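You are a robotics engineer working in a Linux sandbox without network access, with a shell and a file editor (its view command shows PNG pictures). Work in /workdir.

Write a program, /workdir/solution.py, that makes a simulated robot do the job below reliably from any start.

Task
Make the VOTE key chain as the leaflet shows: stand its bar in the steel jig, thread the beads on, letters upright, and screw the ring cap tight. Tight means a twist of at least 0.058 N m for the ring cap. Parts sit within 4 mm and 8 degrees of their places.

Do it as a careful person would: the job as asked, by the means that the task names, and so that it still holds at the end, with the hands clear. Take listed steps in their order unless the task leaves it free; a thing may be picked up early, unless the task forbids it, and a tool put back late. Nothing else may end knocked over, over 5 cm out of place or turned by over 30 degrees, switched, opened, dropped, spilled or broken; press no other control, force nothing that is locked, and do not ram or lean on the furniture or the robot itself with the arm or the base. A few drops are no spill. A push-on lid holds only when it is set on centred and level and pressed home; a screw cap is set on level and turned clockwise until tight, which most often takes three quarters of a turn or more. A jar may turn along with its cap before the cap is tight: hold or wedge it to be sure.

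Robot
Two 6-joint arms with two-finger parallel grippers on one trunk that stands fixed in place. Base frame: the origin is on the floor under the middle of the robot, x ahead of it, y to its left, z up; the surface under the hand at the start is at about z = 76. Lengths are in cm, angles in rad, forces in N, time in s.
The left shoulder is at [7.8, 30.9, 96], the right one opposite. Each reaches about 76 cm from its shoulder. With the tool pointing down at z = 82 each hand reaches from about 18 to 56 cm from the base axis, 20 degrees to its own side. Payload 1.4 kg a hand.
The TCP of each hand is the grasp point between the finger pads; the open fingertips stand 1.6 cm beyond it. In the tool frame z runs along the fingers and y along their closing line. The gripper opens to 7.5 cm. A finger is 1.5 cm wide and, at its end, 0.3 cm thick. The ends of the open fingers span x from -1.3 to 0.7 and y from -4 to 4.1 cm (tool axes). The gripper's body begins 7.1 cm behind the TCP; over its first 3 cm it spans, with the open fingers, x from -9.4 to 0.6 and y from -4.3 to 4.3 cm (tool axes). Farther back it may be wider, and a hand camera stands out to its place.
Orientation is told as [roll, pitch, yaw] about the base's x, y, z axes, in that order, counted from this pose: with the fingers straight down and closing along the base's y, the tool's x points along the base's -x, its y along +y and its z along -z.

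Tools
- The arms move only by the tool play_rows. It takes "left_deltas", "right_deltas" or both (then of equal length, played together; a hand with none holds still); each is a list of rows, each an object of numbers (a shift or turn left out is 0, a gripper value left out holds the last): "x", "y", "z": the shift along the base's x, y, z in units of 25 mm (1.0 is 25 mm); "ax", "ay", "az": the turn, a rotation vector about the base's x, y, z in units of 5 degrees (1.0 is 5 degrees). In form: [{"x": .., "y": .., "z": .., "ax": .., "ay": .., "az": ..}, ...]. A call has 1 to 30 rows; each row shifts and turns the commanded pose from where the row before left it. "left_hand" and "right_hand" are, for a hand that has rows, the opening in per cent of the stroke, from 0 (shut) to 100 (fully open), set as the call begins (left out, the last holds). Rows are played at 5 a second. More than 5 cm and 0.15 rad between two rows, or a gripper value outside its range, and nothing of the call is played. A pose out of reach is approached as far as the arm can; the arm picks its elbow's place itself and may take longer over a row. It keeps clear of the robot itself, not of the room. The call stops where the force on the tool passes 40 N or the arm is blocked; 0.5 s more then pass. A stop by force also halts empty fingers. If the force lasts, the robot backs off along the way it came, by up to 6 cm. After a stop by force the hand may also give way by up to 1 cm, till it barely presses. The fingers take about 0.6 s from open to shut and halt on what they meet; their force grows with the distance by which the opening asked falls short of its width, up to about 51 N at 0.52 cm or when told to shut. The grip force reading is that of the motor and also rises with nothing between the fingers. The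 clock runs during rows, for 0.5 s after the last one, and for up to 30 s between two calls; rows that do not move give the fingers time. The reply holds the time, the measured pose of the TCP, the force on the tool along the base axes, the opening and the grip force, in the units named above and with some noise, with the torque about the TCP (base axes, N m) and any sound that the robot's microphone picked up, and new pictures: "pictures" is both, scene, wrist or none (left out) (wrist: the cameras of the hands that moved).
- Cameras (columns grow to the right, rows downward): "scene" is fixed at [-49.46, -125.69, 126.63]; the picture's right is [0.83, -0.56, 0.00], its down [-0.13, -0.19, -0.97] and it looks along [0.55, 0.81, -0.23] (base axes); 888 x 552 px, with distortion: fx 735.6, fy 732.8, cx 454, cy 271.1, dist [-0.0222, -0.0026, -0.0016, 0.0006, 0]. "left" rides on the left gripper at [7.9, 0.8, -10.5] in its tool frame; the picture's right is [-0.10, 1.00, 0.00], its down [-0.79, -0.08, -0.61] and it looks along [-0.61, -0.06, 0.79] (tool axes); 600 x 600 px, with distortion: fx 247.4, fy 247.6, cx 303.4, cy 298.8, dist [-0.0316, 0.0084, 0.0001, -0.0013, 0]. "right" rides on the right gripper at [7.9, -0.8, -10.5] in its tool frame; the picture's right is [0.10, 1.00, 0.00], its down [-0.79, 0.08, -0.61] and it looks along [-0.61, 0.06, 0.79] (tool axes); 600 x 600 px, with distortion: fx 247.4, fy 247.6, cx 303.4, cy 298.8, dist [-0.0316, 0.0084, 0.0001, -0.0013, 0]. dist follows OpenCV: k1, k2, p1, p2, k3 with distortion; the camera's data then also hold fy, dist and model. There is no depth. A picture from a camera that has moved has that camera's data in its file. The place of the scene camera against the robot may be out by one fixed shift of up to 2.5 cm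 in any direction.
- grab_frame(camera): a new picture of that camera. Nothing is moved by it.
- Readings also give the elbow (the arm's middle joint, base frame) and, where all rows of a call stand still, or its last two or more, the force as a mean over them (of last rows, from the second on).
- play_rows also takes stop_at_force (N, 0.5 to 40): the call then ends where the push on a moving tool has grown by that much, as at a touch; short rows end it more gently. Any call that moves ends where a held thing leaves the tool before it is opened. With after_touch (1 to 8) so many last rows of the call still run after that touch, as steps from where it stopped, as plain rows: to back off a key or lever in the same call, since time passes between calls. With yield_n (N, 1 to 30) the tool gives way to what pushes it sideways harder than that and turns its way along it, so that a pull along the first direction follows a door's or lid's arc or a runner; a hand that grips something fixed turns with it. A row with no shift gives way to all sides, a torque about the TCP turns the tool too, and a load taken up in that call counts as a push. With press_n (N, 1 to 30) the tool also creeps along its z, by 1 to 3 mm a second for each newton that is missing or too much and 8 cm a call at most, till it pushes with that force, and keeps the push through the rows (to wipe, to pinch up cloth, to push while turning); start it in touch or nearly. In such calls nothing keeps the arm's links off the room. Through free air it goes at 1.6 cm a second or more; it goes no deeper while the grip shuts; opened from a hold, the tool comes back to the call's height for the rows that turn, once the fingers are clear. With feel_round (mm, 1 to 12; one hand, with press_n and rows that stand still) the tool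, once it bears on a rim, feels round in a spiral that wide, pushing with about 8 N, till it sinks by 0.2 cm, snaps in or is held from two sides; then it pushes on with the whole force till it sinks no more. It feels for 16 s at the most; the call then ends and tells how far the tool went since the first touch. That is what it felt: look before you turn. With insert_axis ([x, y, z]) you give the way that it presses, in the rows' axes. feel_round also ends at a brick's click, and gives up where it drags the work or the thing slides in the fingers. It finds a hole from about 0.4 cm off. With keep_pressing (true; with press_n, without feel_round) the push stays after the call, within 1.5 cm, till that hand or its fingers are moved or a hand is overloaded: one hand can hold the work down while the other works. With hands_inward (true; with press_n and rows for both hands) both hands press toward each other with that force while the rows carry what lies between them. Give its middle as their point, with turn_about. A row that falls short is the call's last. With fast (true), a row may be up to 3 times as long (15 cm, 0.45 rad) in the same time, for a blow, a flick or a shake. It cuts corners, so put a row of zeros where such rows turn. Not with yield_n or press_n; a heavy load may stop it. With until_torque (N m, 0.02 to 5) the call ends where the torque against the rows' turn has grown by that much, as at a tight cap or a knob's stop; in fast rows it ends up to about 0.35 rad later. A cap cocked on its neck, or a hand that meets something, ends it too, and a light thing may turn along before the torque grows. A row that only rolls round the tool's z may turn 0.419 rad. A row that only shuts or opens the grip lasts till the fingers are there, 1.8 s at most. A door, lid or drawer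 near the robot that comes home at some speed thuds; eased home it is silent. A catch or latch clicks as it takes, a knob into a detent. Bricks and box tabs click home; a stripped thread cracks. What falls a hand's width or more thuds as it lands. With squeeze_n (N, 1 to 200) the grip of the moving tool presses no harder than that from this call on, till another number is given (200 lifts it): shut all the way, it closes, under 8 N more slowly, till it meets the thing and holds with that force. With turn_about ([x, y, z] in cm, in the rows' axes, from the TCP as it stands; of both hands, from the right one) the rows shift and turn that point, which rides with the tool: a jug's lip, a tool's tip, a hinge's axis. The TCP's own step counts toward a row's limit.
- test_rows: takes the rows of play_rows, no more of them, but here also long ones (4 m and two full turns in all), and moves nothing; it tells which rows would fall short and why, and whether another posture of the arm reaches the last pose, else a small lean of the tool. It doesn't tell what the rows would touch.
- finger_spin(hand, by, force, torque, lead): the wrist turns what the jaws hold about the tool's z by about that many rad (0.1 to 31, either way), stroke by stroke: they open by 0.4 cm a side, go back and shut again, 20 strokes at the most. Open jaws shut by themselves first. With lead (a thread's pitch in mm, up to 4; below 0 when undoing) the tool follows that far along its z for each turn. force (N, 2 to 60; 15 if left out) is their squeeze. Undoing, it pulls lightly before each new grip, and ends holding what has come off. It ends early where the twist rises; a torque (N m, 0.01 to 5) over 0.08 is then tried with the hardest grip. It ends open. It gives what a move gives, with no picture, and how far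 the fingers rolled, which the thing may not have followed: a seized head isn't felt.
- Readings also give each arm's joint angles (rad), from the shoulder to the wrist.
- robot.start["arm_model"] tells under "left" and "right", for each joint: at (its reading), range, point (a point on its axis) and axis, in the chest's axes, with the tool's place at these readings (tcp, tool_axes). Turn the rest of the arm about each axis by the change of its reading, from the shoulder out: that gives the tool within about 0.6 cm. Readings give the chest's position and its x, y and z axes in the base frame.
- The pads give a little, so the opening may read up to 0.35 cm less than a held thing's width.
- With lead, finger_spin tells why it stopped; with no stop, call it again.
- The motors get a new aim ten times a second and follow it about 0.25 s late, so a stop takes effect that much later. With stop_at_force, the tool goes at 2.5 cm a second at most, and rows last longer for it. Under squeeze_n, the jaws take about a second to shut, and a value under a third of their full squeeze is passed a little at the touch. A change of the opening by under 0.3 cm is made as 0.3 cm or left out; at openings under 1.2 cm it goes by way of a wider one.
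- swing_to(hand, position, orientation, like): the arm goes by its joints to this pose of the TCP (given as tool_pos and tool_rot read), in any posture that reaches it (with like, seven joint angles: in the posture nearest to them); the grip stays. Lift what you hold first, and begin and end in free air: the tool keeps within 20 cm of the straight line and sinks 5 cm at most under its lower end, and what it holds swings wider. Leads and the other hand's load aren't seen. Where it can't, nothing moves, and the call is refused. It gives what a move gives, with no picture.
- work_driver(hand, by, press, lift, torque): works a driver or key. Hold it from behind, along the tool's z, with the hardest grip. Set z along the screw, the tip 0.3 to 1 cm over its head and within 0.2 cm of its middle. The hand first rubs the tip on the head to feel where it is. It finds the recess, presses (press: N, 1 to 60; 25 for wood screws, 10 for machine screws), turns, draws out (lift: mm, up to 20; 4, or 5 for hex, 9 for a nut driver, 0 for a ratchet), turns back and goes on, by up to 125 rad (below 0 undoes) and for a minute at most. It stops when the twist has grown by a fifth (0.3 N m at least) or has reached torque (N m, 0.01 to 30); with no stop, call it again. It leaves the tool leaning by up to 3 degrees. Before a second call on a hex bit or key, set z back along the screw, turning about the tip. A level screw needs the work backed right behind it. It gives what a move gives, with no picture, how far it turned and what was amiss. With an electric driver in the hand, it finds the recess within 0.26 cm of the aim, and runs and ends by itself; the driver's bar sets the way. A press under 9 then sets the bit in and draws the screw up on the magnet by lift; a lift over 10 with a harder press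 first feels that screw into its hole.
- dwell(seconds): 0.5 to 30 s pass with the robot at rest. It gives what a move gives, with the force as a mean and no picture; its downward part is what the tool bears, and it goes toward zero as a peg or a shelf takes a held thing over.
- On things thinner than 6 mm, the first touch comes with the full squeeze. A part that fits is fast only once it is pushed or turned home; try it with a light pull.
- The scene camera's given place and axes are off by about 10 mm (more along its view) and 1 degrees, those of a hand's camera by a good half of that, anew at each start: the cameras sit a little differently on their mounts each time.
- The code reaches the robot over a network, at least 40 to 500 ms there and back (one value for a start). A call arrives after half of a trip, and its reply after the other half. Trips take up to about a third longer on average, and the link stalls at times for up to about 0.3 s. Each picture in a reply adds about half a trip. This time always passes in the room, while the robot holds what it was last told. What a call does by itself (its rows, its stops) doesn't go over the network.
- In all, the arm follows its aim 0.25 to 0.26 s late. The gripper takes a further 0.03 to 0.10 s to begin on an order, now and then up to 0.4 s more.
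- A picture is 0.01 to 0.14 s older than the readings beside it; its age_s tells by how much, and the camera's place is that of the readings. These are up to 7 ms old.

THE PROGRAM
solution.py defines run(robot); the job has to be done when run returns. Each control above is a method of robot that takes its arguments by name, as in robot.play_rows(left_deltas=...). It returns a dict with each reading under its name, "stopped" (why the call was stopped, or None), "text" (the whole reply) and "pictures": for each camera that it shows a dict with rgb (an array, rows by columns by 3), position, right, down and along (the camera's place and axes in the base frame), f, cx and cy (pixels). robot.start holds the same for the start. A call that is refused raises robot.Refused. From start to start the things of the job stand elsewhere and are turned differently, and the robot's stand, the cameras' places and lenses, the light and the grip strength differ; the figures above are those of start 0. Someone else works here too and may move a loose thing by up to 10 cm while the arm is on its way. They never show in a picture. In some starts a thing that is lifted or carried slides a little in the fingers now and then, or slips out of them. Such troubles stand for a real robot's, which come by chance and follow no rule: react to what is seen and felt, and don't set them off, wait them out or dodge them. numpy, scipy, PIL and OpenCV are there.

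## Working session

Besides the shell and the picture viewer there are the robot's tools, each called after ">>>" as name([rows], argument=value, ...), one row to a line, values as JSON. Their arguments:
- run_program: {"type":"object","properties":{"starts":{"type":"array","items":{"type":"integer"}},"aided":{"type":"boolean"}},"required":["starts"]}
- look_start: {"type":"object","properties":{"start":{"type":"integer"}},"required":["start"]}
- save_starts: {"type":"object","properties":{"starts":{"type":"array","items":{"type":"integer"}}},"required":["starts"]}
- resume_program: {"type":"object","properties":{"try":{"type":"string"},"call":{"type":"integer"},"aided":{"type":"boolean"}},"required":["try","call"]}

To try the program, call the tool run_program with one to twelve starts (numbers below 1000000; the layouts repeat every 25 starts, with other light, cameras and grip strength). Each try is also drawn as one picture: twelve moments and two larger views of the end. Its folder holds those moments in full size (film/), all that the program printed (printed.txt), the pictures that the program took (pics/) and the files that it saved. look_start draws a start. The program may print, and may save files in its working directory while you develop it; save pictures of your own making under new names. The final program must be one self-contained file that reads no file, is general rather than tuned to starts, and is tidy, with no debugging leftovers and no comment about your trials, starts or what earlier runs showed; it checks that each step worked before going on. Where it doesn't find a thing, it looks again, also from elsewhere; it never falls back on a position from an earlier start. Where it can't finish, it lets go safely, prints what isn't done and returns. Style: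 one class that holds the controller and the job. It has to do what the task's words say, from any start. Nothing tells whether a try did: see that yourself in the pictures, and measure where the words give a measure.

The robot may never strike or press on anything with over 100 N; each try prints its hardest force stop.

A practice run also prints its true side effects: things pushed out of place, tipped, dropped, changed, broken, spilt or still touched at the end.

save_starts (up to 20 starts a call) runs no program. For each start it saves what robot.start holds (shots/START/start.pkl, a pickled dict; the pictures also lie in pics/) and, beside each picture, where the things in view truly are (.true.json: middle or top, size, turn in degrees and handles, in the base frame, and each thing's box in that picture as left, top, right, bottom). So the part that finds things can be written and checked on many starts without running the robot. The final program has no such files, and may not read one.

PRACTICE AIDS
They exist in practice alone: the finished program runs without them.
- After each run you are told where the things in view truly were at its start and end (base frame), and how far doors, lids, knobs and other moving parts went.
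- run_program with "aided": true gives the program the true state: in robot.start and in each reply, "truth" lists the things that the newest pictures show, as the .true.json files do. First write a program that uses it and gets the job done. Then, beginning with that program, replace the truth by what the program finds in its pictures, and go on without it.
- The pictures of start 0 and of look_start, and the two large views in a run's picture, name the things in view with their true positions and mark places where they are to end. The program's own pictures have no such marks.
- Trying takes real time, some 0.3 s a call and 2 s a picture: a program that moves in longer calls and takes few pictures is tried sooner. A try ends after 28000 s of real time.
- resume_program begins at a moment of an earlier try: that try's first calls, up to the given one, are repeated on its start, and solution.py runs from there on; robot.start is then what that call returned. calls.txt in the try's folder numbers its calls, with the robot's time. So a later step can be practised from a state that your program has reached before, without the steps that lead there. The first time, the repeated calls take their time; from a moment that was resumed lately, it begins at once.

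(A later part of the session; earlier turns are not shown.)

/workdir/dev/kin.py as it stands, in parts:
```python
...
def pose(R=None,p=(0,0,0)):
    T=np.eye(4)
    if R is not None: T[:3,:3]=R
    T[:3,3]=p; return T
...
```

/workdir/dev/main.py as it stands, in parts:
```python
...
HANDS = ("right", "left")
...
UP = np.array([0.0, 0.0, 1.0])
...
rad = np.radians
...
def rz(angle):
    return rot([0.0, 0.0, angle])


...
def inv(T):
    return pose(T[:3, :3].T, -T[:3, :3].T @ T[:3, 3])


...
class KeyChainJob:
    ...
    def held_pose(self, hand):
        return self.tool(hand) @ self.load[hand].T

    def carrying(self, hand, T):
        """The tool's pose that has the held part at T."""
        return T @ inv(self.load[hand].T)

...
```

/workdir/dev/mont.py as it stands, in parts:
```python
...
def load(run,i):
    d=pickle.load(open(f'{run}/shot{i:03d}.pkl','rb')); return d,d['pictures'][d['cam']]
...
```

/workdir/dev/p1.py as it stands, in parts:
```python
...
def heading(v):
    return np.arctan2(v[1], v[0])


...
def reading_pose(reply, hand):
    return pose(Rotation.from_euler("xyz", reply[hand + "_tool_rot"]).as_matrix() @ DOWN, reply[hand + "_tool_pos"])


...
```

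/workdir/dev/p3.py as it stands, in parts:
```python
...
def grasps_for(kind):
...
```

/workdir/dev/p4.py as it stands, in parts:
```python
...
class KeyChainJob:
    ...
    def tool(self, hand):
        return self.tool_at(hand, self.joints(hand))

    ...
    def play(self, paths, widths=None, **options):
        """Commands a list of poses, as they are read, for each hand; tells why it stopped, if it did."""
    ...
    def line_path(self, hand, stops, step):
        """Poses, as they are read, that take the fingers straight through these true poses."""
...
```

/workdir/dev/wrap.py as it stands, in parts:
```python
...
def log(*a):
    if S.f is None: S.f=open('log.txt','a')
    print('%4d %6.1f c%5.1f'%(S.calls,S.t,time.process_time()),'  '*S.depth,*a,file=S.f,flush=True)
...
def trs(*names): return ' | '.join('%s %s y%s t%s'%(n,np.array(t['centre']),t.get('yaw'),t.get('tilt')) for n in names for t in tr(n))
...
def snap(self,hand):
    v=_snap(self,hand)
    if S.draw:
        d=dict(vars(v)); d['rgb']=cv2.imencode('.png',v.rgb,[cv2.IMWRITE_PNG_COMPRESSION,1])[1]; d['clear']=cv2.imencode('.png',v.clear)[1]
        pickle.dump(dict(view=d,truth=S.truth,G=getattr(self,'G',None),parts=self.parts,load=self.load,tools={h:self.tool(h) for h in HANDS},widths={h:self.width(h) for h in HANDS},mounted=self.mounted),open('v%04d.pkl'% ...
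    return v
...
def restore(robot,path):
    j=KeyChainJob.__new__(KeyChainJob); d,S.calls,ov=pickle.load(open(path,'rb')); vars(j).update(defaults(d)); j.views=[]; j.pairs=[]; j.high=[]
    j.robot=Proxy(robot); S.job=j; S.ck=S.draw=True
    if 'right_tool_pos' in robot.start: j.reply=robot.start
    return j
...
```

View /workdir/runs/026_start5/film.png

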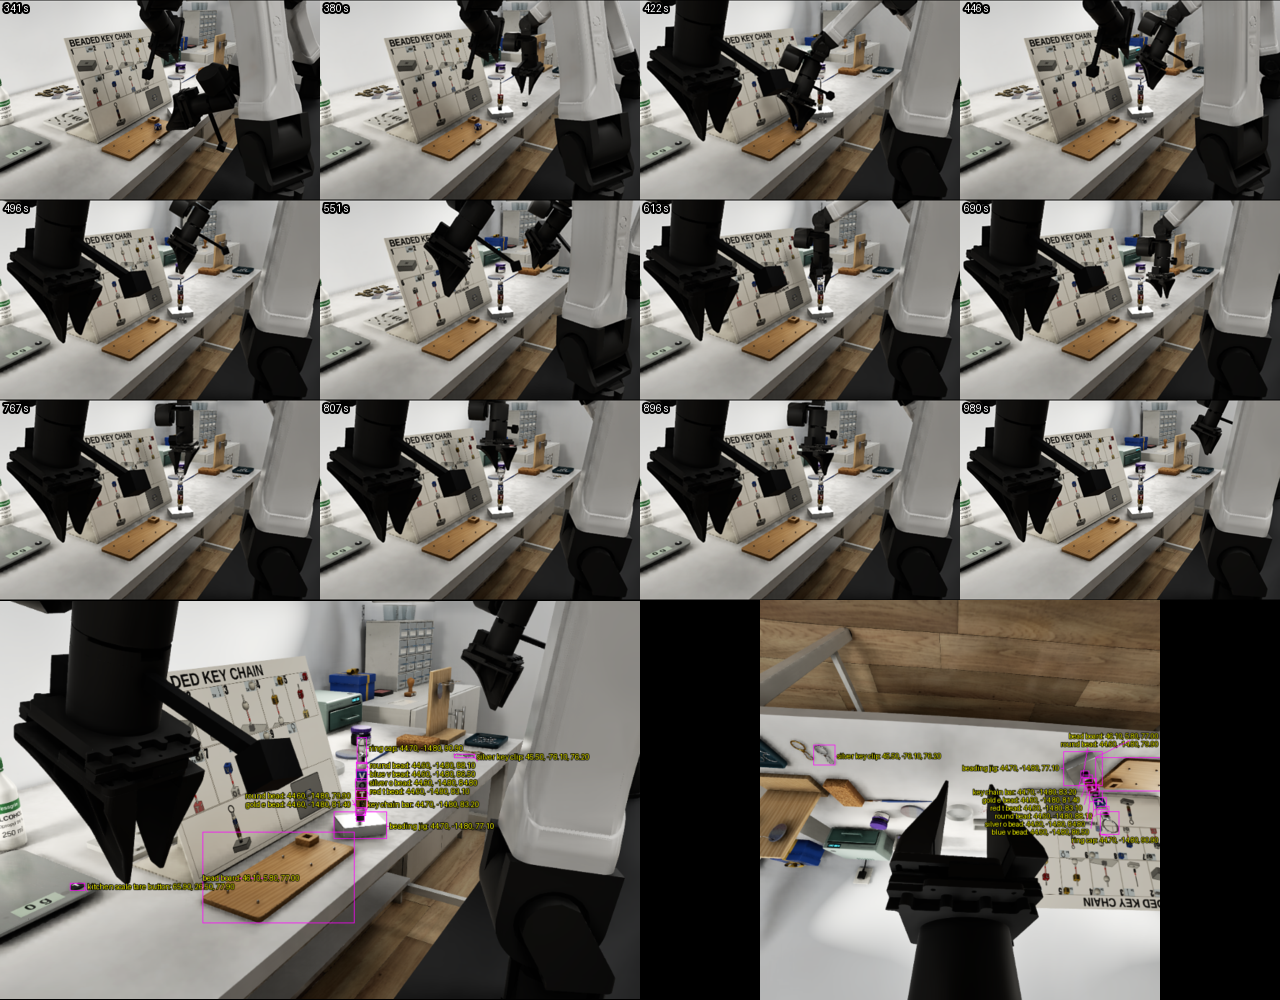

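```bash
cd /workdir; grep -n "> play" runs/026_start5/log.txt | sed -n '22,34p;84,110p' | cut -c1-230
```

```text
110: 444  720.1 c 65.3      > play r 29  p [ 44.89 -15.97  91.69] F [ 0.6 -0.8  1.2] M [ 0.03  0.07 -0.02] w 1.19 30.0  
112: 445  725.4 c 65.4        > play l 23  p [ 40.12 -12.72 102.56] F [-1.9  3.7 -0.4] M [ 0.05  0.02 -0.04] w 2.65 0.1  
113: 446  726.9 c 65.4      > play r 5  p [ 44.91 -15.78  90.33] F [-0.3 -0.6  2.1] M [ 0.01  0.04 -0.01] w 1.19 29.5  
125: 449  728.8 c 65.6      > play r 5  p [ 45.12 -15.66  90.28] F [-2.3 -0.1  2.4] M [-0.01  0.01  0.02] w 1.19 30.0  
137: 452  730.7 c 65.7      > play r 5  p [ 45.19 -15.61  90.33] F [-1.5 -0.2  2.4] M [0.01 0.   0.07] w 1.19 29.6  
149: 455  732.5 c 65.9      > play r 5  p [ 45.26 -15.71  90.55] F [-1.2  0.2  1.3] M [-0.01  0.01 -0.01] w 1.19 30.0  
161: 458  735.0 c 66.1      > play r 8  p [ 45.22 -15.74  89.15] F [-2.1 -0.3  4.6] M [-0.02  0.15 -0.02] w 1.19 29.6  
164: 459  736.0 c 66.1        > play r 1 {'right_hand': 29.07} p [ 45.16 -15.72  88.97] F [ 0.2 -0.3 -1.8] M [-0.01 -0.02  0.  ] w 2.19 0.2  
166: 460  738.1 c 66.1          > play r 8  p [ 44.62 -18.5   91.53] F [-0.3  0.1 -2.7] M [-0.01 -0.01 -0.03] w 2.19 0.0  
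174: 463  743.7 c 66.4      > play l 23  p [31.99 41.82 97.63] F [2.  0.4 1.2] M [ 0.05 -0.03  0.03] w 2.65 0.2  
177: 464  750.3 c 67.0    > play r 27 {'right_hand': 55.47} p [ 44.82 -14.97  95.88] F [-4.3 -1.6 -1.3] M [-0.04 -0.04 -0.04] w 4.19 0.1  
183: 466  751.6 c 67.1      > play r 3  p [ 44.59 -15.01  94.34] F [4.  2.4 0.2] M [-0.01  0.01 -0.02] w 4.19 0.2  
188: 468  753.5 c 67.1      > play r 6  p [ 44.8  -14.79  92.76] F [ 0.8 -0.6  0.7] M [ 0.    0.01 -0.01] w 4.19 0.1  
352: 540  880.6 c 69.2      > play r 1 {'right_hand': 51.47} p [ 44.39 -14.52  92.13] F [0.2 0.5 1. ] M [0.   0.06 0.02] w 3.89 0.2  
354: 541  883.0 c 69.3        > play r 9  p [ 44.16 -10.53  92.5 ] F [-5.4 -2.2 -0.9] M [-0.02  0.03  0.03] w 3.89 0.0  
357: 542  889.3 c 69.4    > play r 28 {'right_hand': 55.47} p [ 44.65 -15.03  95.88] F [1.6 0.5 1.2] M [-0.03  0.02 -0.03] w 4.19 0.0  
363: 544  890.6 c 69.5      > play r 3  p [ 44.54 -14.93  94.39] F [5.4 2.  0.8] M [-0.07  0.01 -0.05] w 4.19 0.0  
368: 546  892.7 c 69.5      > play r 7  p [ 44.89 -14.7   92.6 ] F [ 1.1 -0.7  1.2] M [-0.03  0.01 -0.01] w 4.19 0.1  
373: 548  894.2 c 69.6      > play r 4  p [ 44.9  -14.71  92.57] F [1.6 0.5 1.5] M [-0.03  0.   -0.01] w 4.19 0.0  
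378: 550  895.9 c 69.6      > play r 1 {'squeeze_n': 5.0, 'right_hand': 0.0} p [ 44.94 -14.62  92.51] F [2.2 1.7 1.5] M [ 0.04  0.02 -0.01] w 2.97 4.3  
379: 551  897.1 c 69.7      > play r 1 {'squeeze_n': 35.0, 'right_hand': 0.0} p [ 44.95 -14.65  92.5 ] F [2.8 1.9 3. ] M [0.02 0.06 0.04] w 2.89 27.7  
381: 552  904.5 c 69.7      > play r 30 {'until_torque': 0.08} p [ 44.36 -14.66  92.43] F [-0.1 -0.4  2.1] M [-0.01 -0.02  0.11] w 2.89 27.3  
382: 553  906.3 c 69.7      > play r 6 {'until_torque': 0.08} p [ 44.35 -14.41  92.39] F [-1.1 -0.4  1.2] M [-0.02 -0.05  0.06] w 2.89 27.2  
384: 554  907.2 c 69.7      > play r 1 {'right_hand': 51.47} p [ 44.38 -14.41  92.35] F [-4.2 -2.3 -1.4] M [0.01 0.01 0.05] w 3.89 0.0  
386: 555  909.6 c 69.7        > play r 9  p [ 44.38 -10.39  92.88] F [-5.9 -1.8 -1.3] M [ 0.01 -0.04  0.04] w 3.89 0.1  
389: 556  916.2 c 69.9    > play r 29 {'right_hand': 55.47} p [ 44.59 -14.73  96.12] F [-6.3 -1.9 -3.3] M [ 0.03 -0.02 -0.04] w 4.19 0.0  
395: 558  917.5 c 70.0      > play r 3  p [ 44.62 -14.79  94.48] F [3.6 2.2 0.7] M [-0.03  0.05 -0.03] w 4.19 0.1  
400: 560  919.5 c 70.0      > play r 7  p [ 45.   -14.85  92.48] F [0.6 0.6 2.1] M [-0.01 -0.01 -0.04] w 4.19 0.2  
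405: 562  921.2 c 70.1      > play r 1 {'squeeze_n': 5.0, 'right_hand': 0.0} p [ 45.04 -14.83  92.47] F [-2.3 -0.8  0.5] M [0.03 0.02 0.  ] w 2.97 4.4  
406: 563  922.0 c 70.1      > play r 1 {'squeeze_n': 35.0, 'right_hand': 0.0} p [ 45.03 -14.81  92.47] F [3.4 2.1 2.9] M [0.02 0.03 0.01] w 2.89 30.4  
408: 564  929.0 c 70.1      > play r 30 {'until_torque': 0.08} p [ 44.37 -14.82  92.4 ] F [4.5 2.1 5.6] M [-0.07  0.01  0.07] w 2.89 30.3  
409: 565  930.7 c 70.1      > play r 6 {'until_torque': 0.08} p [ 44.39 -14.57  92.39] F [ 0.5 -0.5  3.1] M [-0.02 -0.01  0.07] w 2.89 29.9  
411: 566  931.7 c 70.1      > play r 1 {'right_hand': 51.47} p [ 44.29 -14.53  92.28] F [2.5 0.1 0.5] M [0.02 0.05 0.04] w 3.89 0.0  
413: 567  934.3 c 70.2        > play r 9  p [ 44.25 -10.6   92.78] F [1.9 0.6 1.7] M [-0.06 -0.04  0.07] w 3.89 0.0  
416: 568  940.6 c 70.4    > play r 28 {'right_hand': 55.47} p [ 44.7  -14.95  96.18] F [-4.5 -1.3 -1.3] M [-0.04  0.   -0.05] w 4.19 0.0  
422: 570  941.9 c 70.4      > play r 3  p [ 44.76 -14.83  94.69] F [0.7 0.6 1.4] M [-0.06  0.02 -0.04] w 4.19 0.0  
427: 572  944.0 c 70.5      > play r 7  p [ 44.97 -14.75  92.49] F [0.4 0.3 1.1] M [-0.01 -0.01 -0.04] w 4.19 0.0  
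432: 574  946.2 c 70.6      > play r 1 {'squeeze_n': 5.0, 'right_hand': 0.0} p [ 44.95 -14.73  92.38] F [-1.2 -0.2 -0.4] M [ 0.    0.   -0.03] w 2.94 6.6  
433: 575  947.0 c 70.6      > play r 1 {'squeeze_n': 35.0, 'right_hand': 0.0} p [ 44.95 -14.73  92.38] F [ 0.3 -0.8  0.3] M [0.03 0.02 0.  ] w 2.89 28.4  
435: 576  954.4 c 70.6      > play r 30 {'until_torque': 0.08} p [ 44.34 -14.57  92.3 ] F [2.8 0.3 4. ] M [-0.01 -0.03  0.1 ] w 2.89 28.6  
```

```bash
cd /workdir; tail -22 runs/026_start5/log.txt | cut -c1-330; grep -h "until_torque" runs/026_start5/log.txt | sed 's/.*play r//' | cut -c1-140; grep -h "until_torque" runs/016_start7/log.txt | tail -8 | cut -c1-300
```

```text
 586  970.7 c 71.0      > play r 4  p [ 45.01 -14.79  92.43] F [0.1 1.1 1.3] M [-0.05  0.03 -0.04] w 4.19 0.0  
 586  970.7 c 71.0      confirm cap right 0.25
 587  970.7 c 71.0        >snap right
 587  970.7 c 71.1        fit ov64 cap_model r s=0.56 turn 0.0 shift [ 0.01 -0.26 -0.18] rda [ 0.01 -0.32 -0.02]
 587  970.7 c 71.1         truth cap[ 44.7 -14.8  90.9] y5.0 t0 err[0.  0.4 0.2] dyaw29 tilt0 | bar[ 44.7 -14.8  83.2] y-135.0 t0 err[ 0.   0.4 -0. ] dyaw38 tilt0
 588  972.4 c 71.1      > play r 1 {'squeeze_n': 5.0, 'right_hand': 0.0} p [ 45.   -14.75  92.33] F [2.2 0.6 0.9] M [0.01 0.05 0.  ] w 2.94 3.9  
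 589  973.2 c 71.1      > play r 1 {'squeeze_n': 35.0, 'right_hand': 0.0} p [ 45.   -14.75  92.33] F [1.3 1.4 1.1] M [ 0.03 -0.01  0.03] w 2.86 29.6  
 589  973.2 c 71.1    twist [[ 44.39 -13.46  88.77] z[0. 0. 1.]] 0 180
 590  981.0 c 71.1      > play r 30 {'until_torque': 0.08} p [ 44.68 -14.98  92.32] F [-2.7 -1.   0.4] M [ 0.   -0.04  0.04] w 2.86 30.4 stopped in row 17 (right hand): the torque grew by the amount asked; the commanded pose is now the measured one 
 590  981.0 c 71.1     = twist 80.60
 590  981.0 c 71.1    twist [[ 44.39 -13.46  88.77] z[0. 0. 1.]] 80.60 180
 591  983.0 c 71.1      > play r 20 {'until_torque': 0.08} p [ 44.59 -14.96  92.32] F [-1.7 -0.4  0.2] M [0.04 0.01 0.02] w 2.86 30.4 stopped in row 4 (right hand): the torque grew by the amount asked; the commanded pose is now the measured one 
 591  983.0 c 71.1     = twist 95.53
 591  983.0 c 71.1    let_go right [[ 44.39 -13.46  88.77] z[0. 0. 1.]]
 592  983.9 c 71.1      > play r 1 {'right_hand': 51.47} p [ 44.61 -15.    92.33] F [-2.2 -0.5 -0.3] M [-0.03  0.    0.  ] w 3.86 0.0  
 592  983.9 c 71.1      withdraw right
 593  986.3 c 71.2        > play r 8  p [ 40.54 -14.62  92.48] F [4.2 1.1 0.5] M [0.03 0.06 0.04] w 3.86 0.0  
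 593  986.3 c 71.2     TRUTH jig[ 44.7 -14.8  77.1] y47.0 t0 err[0.  0.4 0. ] dyaw36 tilt0 | bar[ 44.7 -14.8  83.2] y-136.0 t0 err[ 0.   0.4 -0. ] dyaw39 tilt0 | first round[ 44.6 -14.8  79.9] y-137.0 t0 err[-0.6 -0.4 -0. ] dyaw-5 tilt0 | E[ 44.6 -14.8  81.4] y42.0 t0 err[-0.6 -0.4  0.5] dyaw38 tilt0 | T[ 44.6 -14.8  83.1] y-137
 593  986.3 c 71.2  stand_clear
 593  986.3 c 71.2    park right
 594  989.3 c 71.3      > play r 12  p [ 29.6  -42.98  96.6 ] F [ 2.1 -1.   1.4] M [ 0.01  0.04 -0.05] w 3.86 0.0  
 594  989.3 c 71.3    park left
 30 {'until_torque': 0.08} p [ 44.36 -14.42  92.55] F [1.9 0.5 4.4] M [-0.04 -0.02  0.06] w 2.89 29.1  
 2 {'until_torque': 0.08} p [ 44.31 -14.29  92.55] F [3.8 0.7 5.2] M [0.01 0.04 0.05] w 2.89 29.1  
 30 {'until_torque': 0.08} p [ 44.31 -14.78  92.31] F [4.8 1.9 5. ] M [-0.07  0.06  0.05] w 2.89 30.2  
 6 {'until_torque': 0.08} p [ 44.38 -14.43  92.29] F [3.1 0.7 3.1] M [ 0.   -0.04  0.04] w 2.89 30.3  
 30 {'until_torque': 0.08} p [ 44.34 -14.65  92.42] F [4.  1.6 5.5] M [-0.07 -0.05  0.03] w 2.89 29.2  
 6 {'until_torque': 0.08} p [ 44.4  -14.41  92.4 ] F [3.9 0.9 3.3] M [-0.02 -0.04  0.04] w 2.89 29.2  
 30 {'until_torque': 0.08} p [ 44.33 -14.78  92.33] F [-5.  -1.3  0.9] M [ 0.01 -0.01  0.05] w 2.89 28.5  
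 6 {'until_torque': 0.08} p [ 44.34 -14.47  92.35] F [2.3 0.8 4.6] M [-0.03  0.02  0.05] w 2.89 29.3  
 30 {'until_torque': 0.08} p [ 44.33 -14.7   92.22] F [3.5 1.3 5.4] M [-0.01 -0.02  0.04] w 2.89 30.4  
 6 {'until_torque': 0.08} p [ 44.39 -14.56  92.2 ] F [5.1 1.8 3.7] M [-0.03  0.02  0.04] w 2.89 29.8  
 30 {'until_torque': 0.08} p [ 44.36 -14.66  92.43] F [-0.1 -0.4  2.1] M [-0.01 -0.02  0.11] w 2.89 27.3  
 6 {'until_torque': 0.08} p [ 44.35 -14.41  92.39] F [-1.1 -0.4  1.2] M [-0.02 -0.05  0.06] w 2.89 27.2  
 30 {'until_torque': 0.08} p [ 44.37 -14.82  92.4 ] F [4.5 2.1 5.6] M [-0.07  0.01  0.07] w 2.89 30.3  
 6 {'until_torque': 0.08} p [ 44.39 -14.57  92.39] F [ 0.5 -0.5  3.1] M [-0.02 -0.01  0.07] w 2.89 29.9  
 30 {'until_torque': 0.08} p [ 44.34 -14.57  92.3 ] F [2.8 0.3 4. ] M [-0.01 -0.03  0.1 ] w 2.89 28.6  
 6 {'until_torque': 0.08} p [ 44.42 -14.44  92.27] F [3.2 1.3 2.2] M [-0.02 -0.03  0.06] w 2.89 28.5  
 30 {'until_torque': 0.08} p [ 44.68 -14.98  92.32] F [-2.7 -1.   0.4] M [ 0.   -0.04  0.04] w 2.86 30.4 stopped in row 17 (right hand): the
 20 {'until_torque': 0.08} p [ 44.59 -14.96  92.32] F [-1.7 -0.4  0.2] M [0.04 0.01 0.02] w 2.86 30.4 stopped in row 4 (right hand): the tor
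 241  540.1 c  3.2  > play r 12 {'until_torque': 0.3} p [41.44 -6.79 92.32] F [-2.4  0.1  0.3] M [-0.01 -0.05  0.04] w 0.0 11.8  
 243  544.2 c  3.3  > play r 12 {'until_torque': 0.3} p [41.44 -6.97 92.18] F [3.7 3.6 0.8] M [0.04 0.01 0.02] w 0.0 12.0  
 250  563.1 c  3.4  > play r 12 {'until_torque': 0.3} p [41.27 -6.76 92.21] F [3.5 2.2 1.3] M [0.04 0.03 0.07] w 0.0 9.8  
 252  567.3 c  3.5  > play r 12 {'until_torque': 0.3} p [41.42 -6.88 92.19] F [4.3 2.5 2. ] M [0.05 0.07 0.03] w 0.0 9.5  
 254  571.4 c  3.5  > play r 12 {'until_torque': 0.3} p [41.45 -7.03 92.15] F [4.4 3.3 0.2] M [-0.02  0.04  0.  ] w 0.0 8.8  
 261  590.4 c  3.6  > play r 12 {'until_torque': 0.3} p [41.27 -6.8  92.25] F [-0.7 -1.2  1.4] M [0.   0.06 0.04] w 0.0 10.1  
 263  594.5 c  3.7  > play r 12 {'until_torque': 0.3} p [41.35 -6.87 92.11] F [4.1 3.3 0.9] M [0.01 0.02 0.08] w 0.0 10.1  
 265  598.6 c  3.8  > play r 12 {'until_torque': 0.3} p [41.49 -6.92 92.08] F [2.2 1.8 0.9] M [ 0.02 -0.01  0.02] w 0.0 10.5  
```

```bash
cd /workdir; ls runs | tr '\n' ' '; grep -n "stopped in\|TRUTH\|truth\|cap\[" runs/016_start7/log.txt | tail -40 | cut -c1-260
```

```text
003_start0 004_start3 005_start22 005_start4 006_start4 007_start10 007_start13 007_start14 007_start17 007_start2 007_start6 007_start7 007_start8 008_start0 008_start1 008_start4 009_start2 010_start0 010_start1 010_start7 011_start0 011_start1 011_start2 011_start7 012_start10 012_start11 012_start12 012_start13 012_start14 012_start3 012_start5 012_start6 012_start8 012_start9 013_start15 013_start16 013_start17 013_start18 013_start19 013_start20 013_start21 013_start22 013_start23 013_start24 013_start3 014_start7 015_start7 016_start7 017_start7 018_start7 019_start1 019_start13 019_start2 019_start5 020_start1 020_start19 020_start20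 020_start5 021_start20 022_start20 023_start20 024_start5 025_start5 026_start5 132: 216  492.6 c  2.6  > play r 12 {'until_torque': 0.06} p [41.42 -7.14 92.54] F [-1.2 -2.1  0.2] M [-0.02 -0.01  0.04] w 0.19 25.5 stopped in row 3 (right hand): the torque grew by the amount asked; the commanded pose is now the measured one 
135: 218  494.8 c  2.7  > play r 12 {'until_torque': 0.06} p [41.39 -7.12 92.53] F [-3.1 -2.   0.9] M [-0.02  0.02  0.05] w 0.19 25.4 stopped in row 3 (right hand): the torque grew by the amount asked; the commanded pose is now the measured one 
138: 220  496.9 c  2.7  > play r 11 {'until_torque': 0.1} p [41.4  -7.1  92.53] F [-0.9 -1.1  0. ] M [-0.01 -0.01 -0.01] w 0.19 26.0 stopped in row 3 (right hand): the torque grew by the amount asked; the commanded pose is now the measured one 
141: 222  499.1 c  2.8  > play r 11 {'until_torque': 0.1} p [41.35 -7.12 92.52] F [-2.2 -0.8  0. ] M [0.   0.   0.08] w 0.19 25.6 stopped in row 3 (right hand): the torque grew by the amount asked; the commanded pose is now the measured one 
144: 224  501.3 c  2.8  > play r 10 {'until_torque': 0.15} p [41.32 -7.14 92.52] F [-1.  -1.3  0.8] M [0.02 0.04 0.03] w 0.19 25.7 stopped in row 3 (right hand): the torque grew by the amount asked; the commanded pose is now the measured one 
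147: 226  503.6 c  2.9  > play r 10 {'until_torque': 0.2} p [41.22 -7.11 92.52] F [0.5 0.7 1.5] M [-0.01  0.04  0.1 ] w 0.19 25.9 stopped in row 3 (right hand): the torque grew by the amount asked; the commanded pose is now the measured one 
```

```bash
cd /workdir; sed -n '118,160p' runs/016_start7/log.txt | cut -c1-250; ls runs/016_start7 runs/017_start7| head -30
```

```text
 206  466.1 c  2.5  a 60 held [ 0.   -0.25 -0.75] dq [ 0.12  0.19  0.02 -0.51 -0.05  0.64] cap [41.6 -7.6 90.9] y63.0 t0 | bar [41.6 -7.6 83.2] y-81.0 t0 | jig [41.6 -7.6 77.1] y-79.0 t0
 207  470.3 c  2.5  > play r 12 {'until_torque': 0.06} p [41.52 -6.99 92.67] F [-1.9 -0.1  3.4] M [0.   0.03 0.03] w 0.22 26.6  
 208  470.3 c  2.5  >snap right
 208  470.3 c  2.5  a 120 held [ 0.    0.   -0.78] dq [ 0.1   0.41 -0.4   0.27 -0.58  0.59] cap [41.8 -7.6 90.9] y3.0 t1 | bar [41.7 -7.6 83.2] y-81.0 t1 | jig [41.6 -7.6 77.1] y-79.0 t0
 209  475.6 c  2.5  > play r 12 {'until_torque': 0.06} p [41.66 -7.05 92.61] F [-2.   0.   1.6] M [-0.01 -0.02  0.1 ] w 0.22 26.3  
 210  475.6 c  2.5  >snap right
 210  475.6 c  2.6  a 180 held [ 0.19  0.05 -0.81] dq [ 0.04  0.5  -0.62  0.96 -0.17  0.86] cap [41.7 -7.8 90.9] y-57.0 t1 | bar [41.7 -7.7 83.2] y-82.0 t1 | jig [41.6 -7.6 77.1] y-79.0 t0
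 211  477.7 c  2.6  > play r 1 {'right_hand': 21.33} p [41.69 -7.1  92.59] F [-0.4  0.1  0.9] M [ 0.02 -0.03  0.01] w 1.62 0.0  
 212  484.7 c  2.6  > play r 30  p [41.66 -7.16 95.8 ] F [4.6 3.  1.1] M [ 0.   -0.01 -0.03] w 1.62 0.1  
 213  488.8 c  2.6  > play r 16  p [41.29 -7.15 92.58] F [3.  1.8 1.2] M [-0.01  0.06 -0.02] w 1.62 0.1  
 214  488.8 c  2.6  >snap right
 214  488.8 c  2.6  back cap [41.6 -7.6 90.9] y-55.0 t0 | bar [41.6 -7.6 83.2] y-80.0 t0 | jig [41.6 -7.6 77.1] y-79.0 t0
 215  491.1 c  2.6  > play r 1 {'squeeze_n': 25.0, 'right_hand': 0.0} p [41.41 -7.1  92.56] F [2.8 2.4 2.7] M [-0.05  0.    0.04] w 0.19 24.6  
 215  491.1 c  2.6  CHECKPOINT stroke7 call 215
 216  492.6 c  2.6  > play r 12 {'until_torque': 0.06} p [41.42 -7.14 92.54] F [-1.2 -2.1  0.2] M [-0.02 -0.01  0.04] w 0.19 25.5 stopped in row 3 (right hand): the torque grew by the amount asked; the commanded pose is now the measured one 
 217  492.6 c  2.7  >snap right
 217  492.6 c  2.7  a 60 held [ 0.07 -0.24 -0.91] dq [0. 0. 0. 0. 0. 0.] cap [41.5 -7.7 90.9] y-62.0 t1 | bar [41.6 -7.6 83.2] y-83.0 t1 | jig [41.6 -7.6 77.1] y-80.0 t0
 218  494.8 c  2.7  > play r 12 {'until_torque': 0.06} p [41.39 -7.12 92.53] F [-3.1 -2.   0.9] M [-0.02  0.02  0.05] w 0.19 25.4 stopped in row 3 (right hand): the torque grew by the amount asked; the commanded pose is now the measured one 
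 219  494.8 c  2.7  >snap right
 219  494.8 c  2.7  a 60 held [ 0.04 -0.22 -0.92] dq [0. 0. 0. 0. 0. 0.] cap [41.5 -7.6 90.9] y-63.0 t1 | bar [41.5 -7.6 83.2] y-84.0 t1 | jig [41.6 -7.6 77.1] y-80.0 t0
 220  496.9 c  2.7  > play r 11 {'until_torque': 0.1} p [41.4  -7.1  92.53] F [-0.9 -1.1  0. ] M [-0.01 -0.01 -0.01] w 0.19 26.0 stopped in row 3 (right hand): the torque grew by the amount asked; the commanded pose is now the measured one 
 221  496.9 c  2.8  >snap right
 221  496.9 c  2.8  a 60 held [ 0.05 -0.22 -0.92] dq [0. 0. 0. 0. 0. 0.] cap [41.5 -7.6 90.9] y-65.0 t1 | bar [41.5 -7.6 83.2] y-86.0 t0 | jig [41.6 -7.6 77.1] y-84.0 t0
 222  499.1 c  2.8  > play r 11 {'until_torque': 0.1} p [41.35 -7.12 92.52] F [-2.2 -0.8  0. ] M [0.   0.   0.08] w 0.19 25.6 stopped in row 3 (right hand): the torque grew by the amount asked; the commanded pose is now the measured one 
 223  499.1 c  2.8  >snap right
 223  499.1 c  2.8  a 60 held [-0.   -0.24 -0.93] dq [0. 0. 0. 0. 0. 0.] cap [41.4 -7.6 90.9] y-67.0 t1 | bar [41.5 -7.6 83.2] y-88.0 t1 | jig [41.6 -7.6 77.1] y-84.0 t0
 224  501.3 c  2.8  > play r 10 {'until_torque': 0.15} p [41.32 -7.14 92.52] F [-1.  -1.3  0.8] M [0.02 0.04 0.03] w 0.19 25.7 stopped in row 3 (right hand): the torque grew by the amount asked; the commanded pose is now the measured one 
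 225  501.3 c  2.9  >snap right
 225  501.3 c  2.9  a 60 held [-0.03 -0.27 -0.93] dq [0. 0. 0. 0. 0. 0.] cap [41.4 -7.6 90.9] y-71.0 t1 | bar [41.5 -7.7 83.2] y-93.0 t1 | jig [41.6 -7.7 77.1] y-90.0 t0
 226  503.6 c  2.9  > play r 10 {'until_torque': 0.2} p [41.22 -7.11 92.52] F [0.5 0.7 1.5] M [-0.01  0.04  0.1 ] w 0.19 25.9 stopped in row 3 (right hand): the torque grew by the amount asked; the commanded pose is now the measured one 
 227  503.6 c  2.9  >snap right
 227  503.6 c  2.9  a 60 held [-0.13 -0.24 -0.94] dq [0. 0. 0. 0. 0. 0.] cap [41.4 -7.6 90.9] y-75.0 t1 | bar [41.5 -7.7 83.2] y-96.0 t1 | jig [41.6 -7.7 77.1] y-92.0 t0
 228  508.4 c  2.9  > play r 9 {'until_torque': 0.3} p [40.98 -7.01 92.46] F [-4.1 -2.1  1.8] M [0.   0.13 0.29] w 0.19 26.2  
 229  508.4 c  3.0  >snap right
 229  508.4 c  3.0  a 60 held [-0.5  -0.15 -0.98] dq [-0.13  0.08  0.2  -1.34 -0.4   1.09] cap [41.2 -7.4 90.9] y-116.0 t1 | bar [41.1 -7.5 83.2] y-137.0 t1 | jig [41.1 -7.6 77.1] y-131.0 t0
 230  512.7 c  3.0  > play r 13 {'until_torque': 0.3} p [41.44 -6.31 92.48] F [-2.8  0.1 -0.1] M [ 0.09 -0.04  0.25] w 0.19 25.8  
 231  512.7 c  3.0  >snap right
 231  512.7 c  3.0  a 120 held [-0.07  0.73 -0.98] dq [-0.23  0.05  0.19  0.6  -1.59  0.93] cap [41.7 -6.9 90.9] y-176.0 t2 | bar [41.4 -6.7 83.2] y163.0 t2 | jig [41.3 -6.6 77.1] y169.0 t0
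 232  517.0 c  3.1  > play r 13 {'until_torque': 0.3} p [42.11 -6.48 92.49] F [-3.2 -1.5  0.7] M [ 0.03 -0.18  0.22] w 0.19 25.4  
 233  517.0 c  3.1  >snap right
 233  517.0 c  3.1  a 180 held [ 0.74  0.64 -0.97] dq [-0.25  0.28 -0.12  2.2   0.03  0.61] cap [42.4 -7.2 90.9] y123.0 t3 | bar [42.6 -6.9 83.2] y102.0 t3 | jig [42.7 -6.6 77.1] y107.0 t0
 234  519.1 c  3.1  > play r 1 {'right_hand': 21.33} p [41.52 -6.82 92.43] F [-3.2 -1.7 -0.8] M [ 0.03 -0.02  0.05] w 1.58 0.3  
 235  526.0 c  3.1  > play r 30  p [41.53 -6.92 95.65] F [3.2 1.1 0. ] M [ 0.01 -0.03  0.  ] w 1.58 0.1  
runs/016_start7:
calls.txt
ck_stroke0.pkl
ck_stroke1.pkl
ck_stroke10.pkl
ck_stroke11.pkl
ck_stroke2.pkl
ck_stroke3.pkl
ck_stroke4.pkl
ck_stroke5.pkl
ck_stroke6.pkl
ck_stroke7.pkl
ck_stroke8.pkl
ck_stroke9.pkl
film.png
log.txt
printed.txt
solution.py
v0129.pkl
v0131.pkl
v0133.pkl
v0137.pkl
v0140.pkl
v0142.pkl
v0144.pkl
v0148.pkl
v0151.pkl
v0153.pkl
v0155.pkl
v0159.pkl
```

```bash
cd /workdir; sed -n '1,3p;255,265p' runs/026_start5/calls.txt; tail -8 runs/026_start5/calls.txt; cat > solution.py <<'E'
import sys; sys.path.insert(0,'/workdir/dev')
from wrap import *
@guarded
def run(robot):
    j=restore(robot,'/workdir/runs/026_start5/ck_set_cap8_462.pkl')
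    j.reply=j.robot.dwell(seconds=0.5)
    j.command={h:reading_pose(j.reply,h) for h in HANDS}; j.lead['right']=np.zeros(3); j.bias['right']=np.zeros(3)
    T=j.tool('right')
    opts=[o for o in grasps_for('cap') if o.key==('ring edges',25)]
    o=opts[0]; held=T@inv(o.T)
    cap=pose(rz(heading(held[:3,0])),[44.39,-13.46,88.77]); j.bias['right']=cap[:3,3]-held[:3,3]; log('bias',j.bias['right'],held[:3,2])
    j.load['right']=Record(name='cap',grasp=o,T=inv(o.T),seat=cap); j.parts['cap']=cap
    def show(a):
        j.snap('right'); log('A',a,'held',np.degrees(heading((inv(cap)@j.held_pose('right'))[:3,0])).round(1),trs('cap','bar','jig','V'))
    show(0); last=0
    for a in [30,50,60,65,70,75,80,85,90,95,100,105,110]:
        stops=[j.carrying('right',cap@pose(rz(-rad(t)),-0.2*UP)) for t in np.arange(last+5,a+1,5)]
        p=j.line_path('right',stops,0.5); j.play({'right':p+p[-1:]*3}); last=a; show(a)
E
```

```text
1 2.0 s play_rows
2 2.0 s grab_frame
3 2.1 s grab_frame
255 409.5 s play_rows
256 409.5 s grab_frame
257 409.6 s grab_frame
258 414.5 s play_rows
259 417.7 s play_rows
260 417.7 s grab_frame
261 418.8 s play_rows
262 419.9 s play_rows
263 420.0 s grab_frame
264 422.0 s play_rows
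265 422.1 s grab_frame
587 970.8 s grab_frame
588 972.4 s play_rows
589 973.2 s play_rows
590 981.0 s play_rows
591 983.0 s play_rows
592 983.9 s play_rows
593 986.3 s play_rows
594 989.3 s play_rows
```

>>> resume_program(try="026_start5", call=589, aided=true)

```text
start 5: the program ran to its end; ended at 996 s after 28 calls; force stops 0; side effects: kc ring is still touched; picture: runs/027_start5/film.png
truly, at the start (base frame, cm): beading jig middle [44.6, -14.7, 77.1], turned 44.0 degrees; key chain bar middle [48.6, -3.8, 83.2], turned -90.0 degrees; round bead middle [39.8, 7.1, 76.7], turned -3.0 degrees; gold e bead middle [51.9, 19.7, 76.8], turned 32.0 degrees; red t bead middle [41.3, 20.0, 76.8], turned -120.0 degrees; silver o bead middle [38.9, 1.9, 76.8], turned -83.0 degrees; blue v bead middle [44.2, 0.4, 77.6], turned 160.0 degrees; round bead middle [45.3, -5.9, 77.5], turned 163.0 degrees; ring cap middle [41.2, -6.7, 76.7], turned 79.0 degrees; bead board middle [46.0, 6.0, 77.0], turned -90.0 degrees; key chain leaflet middle [61.0, -5.0, 90.5], turned -90.0 degrees; kitchen scale tare button middle [65.9, 26.5, 77.9], slid to -0.0 (shut 0.0, open 0.2)
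truly, at the end (base frame, cm): beading jig middle [44.7, -14.8, 77.1], turned 47.0 degrees; key chain bar middle [44.6, -14.8, 83.2], turned -137.0 degrees; round bead middle [44.5, -14.7, 88.1], turned 24.0 degrees; gold e bead middle [44.6, -14.8, 81.4], turned 41.0 degrees; red t bead middle [44.5, -14.8, 83.1], turned -139.0 degrees; silver o bead middle [44.6, -14.7, 84.8], turned 45.0 degrees; blue v bead middle [44.6, -14.7, 86.5], turned 127.0 degrees; round bead middle [44.6, -14.7, 79.9], turned -138.0 degrees; ring cap middle [44.6, -14.7, 90.9], turned -95.0 degrees; key chain leaflet middle [61.0, -5.0, 90.5], turned -90.0 degrees; bead board middle [46.1, 5.8, 77.0], turned -90.0 degrees; stir stick middle [48.4, 58.2, 76.1], turned -94.0 degrees; stir stick middle [51.6, 59.0, 76.1], turned -89.0 degrees; stir stick middle [54.8, 58.2, 76.1], turned -92.0 degrees; stir stick middle [58.0, 59.0, 76.1], turned -87.0 degrees; letter mould middle [74.5, 5.0, 76.5], turned -90.0 degrees
truly, parts that move: kitchen scale tare button slides from 0 (shut) to 2 (open) mm: -0 at the start, -0 to -0 on the way, -0 at the end; letter mould left edge turns from 0 (shut) to 80 (open) degrees: 0 at the start, 0 to 0 on the way, 0 at the end; letter mould right edge turns from 0 (shut) to 80 (open) degrees: 0 at the start, 0 to 0 on the way, 0 at the end
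calls 490 t 996 cpu 4
```

```bash
cd /workdir; grep -v snap runs/027_start5/log.txt | cut -c1-250
```

```text
 463  974.2 c  2.1  > dwel r 0 {'seconds': 0.5} p [ 45.02 -14.75  92.33] F [1.1 0.5 1.2] M [0.02 0.05 0.01] w 2.86 31.1  
 463  974.2 c  2.4  bias [ 0.11 -0.04 -0.02] [0.01 0.01 1.  ]
 464  974.2 c  2.5  A 0 held 0.0 cap [ 44.6 -14.8  90.9] y5.0 t0 | bar [ 44.6 -14.8  83.2] y-135.0 t0 | jig [ 44.7 -14.8  77.1] y47.0 t0 | V [ 44.6 -14.8  86.5] y129.0 t0
 465  977.1 c  2.5  > play r 9  p [ 44.87 -14.95  92.27] F [-4.6 -1.3  1.4] M [0.01 0.01 0.03] w 2.86 30.3  
 466  977.1 c  2.6  A 30 held -29.3 cap [ 44.5 -14.8  90.9] y-24.0 t1 | bar [ 44.6 -14.8  83.2] y-136.0 t1 | jig [ 44.7 -14.8  77.1] y47.0 t0 | V [ 44.5 -14.8  86.5] y128.0 t1
 467  979.2 c  2.6  > play r 7  p [ 44.78 -14.98  92.29] F [3.5 1.8 5.3] M [0.04 0.02 0.06] w 2.86 30.4  
 468  979.2 c  2.7  A 50 held -49.1 cap [ 44.5 -14.8  90.9] y-44.0 t1 | bar [ 44.6 -14.8  83.2] y-137.0 t1 | jig [ 44.7 -14.8  77.1] y47.0 t0 | V [ 44.5 -14.8  86.5] y127.0 t1
 469  980.9 c  2.7  > play r 5  p [ 44.75 -14.96  92.29] F [-1.9 -0.2  1.4] M [0.04 0.03 0.1 ] w 2.86 30.5  
 470  980.9 c  2.8  A 60 held -58.9 cap [ 44.5 -14.7  90.9] y-54.0 t1 | bar [ 44.6 -14.8  83.2] y-137.0 t1 | jig [ 44.7 -14.8  77.1] y47.0 t0 | V [ 44.5 -14.7  86.5] y127.0 t1
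 471  982.4 c  2.8  > play r 4  p [ 44.69 -14.97  92.29] F [4.4 2.2 4.2] M [0.05 0.02 0.08] w 2.86 30.2  
 472  982.4 c  2.9  A 65 held -63.6 cap [ 44.5 -14.7  90.9] y-58.0 t1 | bar [ 44.6 -14.8  83.2] y-137.0 t1 | jig [ 44.7 -14.8  77.1] y47.0 t0 | V [ 44.5 -14.7  86.5] y127.0 t1
 473  984.0 c  2.9  > play r 4  p [ 44.67 -14.97  92.28] F [-3.2 -0.9  2.5] M [0.03 0.01 0.13] w 2.86 29.9  
 474  984.0 c  3.0  A 70 held -68.6 cap [ 44.5 -14.7  90.9] y-63.0 t1 | bar [ 44.6 -14.8  83.2] y-137.0 t1 | jig [ 44.7 -14.8  77.1] y47.0 t0 | V [ 44.5 -14.7  86.5] y127.0 t1
 475  985.6 c  3.0  > play r 4  p [ 44.65 -14.98  92.28] F [2.5 1.  5.4] M [0.   0.01 0.1 ] w 2.86 30.4  
 476  985.6 c  3.1  A 75 held -73.7 cap [ 44.6 -14.7  90.9] y-68.0 t1 | bar [ 44.6 -14.8  83.2] y-137.0 t1 | jig [ 44.7 -14.8  77.1] y47.0 t0 | V [ 44.5 -14.7  86.5] y126.0 t1
 477  987.1 c  3.1  > play r 4  p [ 44.68 -14.97  92.28] F [-4.  -1.   0.5] M [0.01 0.03 0.13] w 2.86 30.2  
 478  987.1 c  3.1  A 80 held -78.6 cap [ 44.6 -14.7  90.9] y-73.0 t1 | bar [ 44.6 -14.8  83.2] y-137.0 t1 | jig [ 44.7 -14.8  77.1] y47.0 t0 | V [ 44.6 -14.7  86.5] y126.0 t1
 479  988.6 c  3.1  > play r 4  p [ 44.66 -15.01  92.28] F [4.9 1.8 5.8] M [0.02 0.   0.14] w 2.86 30.6  
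 480  988.6 c  3.2  A 85 held -83.4 cap [ 44.6 -14.7  90.9] y-78.0 t0 | bar [ 44.6 -14.8  83.2] y-138.0 t0 | jig [ 44.7 -14.8  77.1] y47.0 t0 | V [ 44.6 -14.8  86.5] y126.0 t0
 481  990.2 c  3.2  > play r 4  p [ 44.66 -14.99  92.28] F [3.2 1.4 4.9] M [0.04 0.01 0.16] w 2.86 31.0  
 482  990.2 c  3.3  A 90 held -88.4 cap [ 44.6 -14.7  90.9] y-83.0 t0 | bar [ 44.6 -14.8  83.2] y-138.0 t0 | jig [ 44.7 -14.8  77.1] y47.0 t0 | V [ 44.6 -14.7  86.5] y126.0 t0
 483  991.7 c  3.3  > play r 4  p [ 44.61 -14.97  92.29] F [4.1 1.4 3.4] M [-0.01  0.06  0.19] w 2.86 29.9  
 484  991.7 c  3.4  A 95 held -93.5 cap [ 44.6 -14.7  90.9] y-88.0 t1 | bar [ 44.6 -14.8  83.2] y-138.0 t1 | jig [ 44.7 -14.8  77.1] y47.0 t0 | V [ 44.6 -14.7  86.5] y125.0 t1
 485  993.1 c  3.4  > play r 4  p [ 44.56 -14.96  92.28] F [4.  0.5 3.8] M [0.06 0.02 0.14] w 2.86 30.2  
 486  993.1 c  3.5  A 100 held -98.4 cap [ 44.6 -14.7  90.9] y-93.0 t1 | bar [ 44.6 -14.8  83.2] y-138.0 t1 | jig [ 44.7 -14.8  77.1] y47.0 t0 | V [ 44.6 -14.7  86.5] y125.0 t1
 487  994.7 c  3.5  > play r 4  p [ 44.51 -14.92  92.27] F [3.6 1.7 4.6] M [ 0.02 -0.01  0.18] w 2.86 29.4  
 488  994.7 c  3.5  A 105 held -103.5 cap [ 44.6 -14.7  90.9] y-96.0 t1 | bar [ 44.6 -14.8  83.2] y-138.0 t1 | jig [ 44.7 -14.8  77.1] y47.0 t0 | V [ 44.6 -14.7  86.5] y125.0 t1
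 489  996.2 c  3.5  > play r 4  p [ 44.56 -14.9   92.29] F [3.3 0.6 4.4] M [ 0.01 -0.03  0.05] w 2.78 30.4  
 490  996.2 c  3.6  A 110 held -108.8 cap [ 44.6 -14.7  90.9] y-95.0 t1 | bar [ 44.6 -14.8  83.2] y-137.0 t1 | jig [ 44.7 -14.8  77.1] y47.0 t0 | V [ 44.6 -14.7  86.5] y127.0 t1
```

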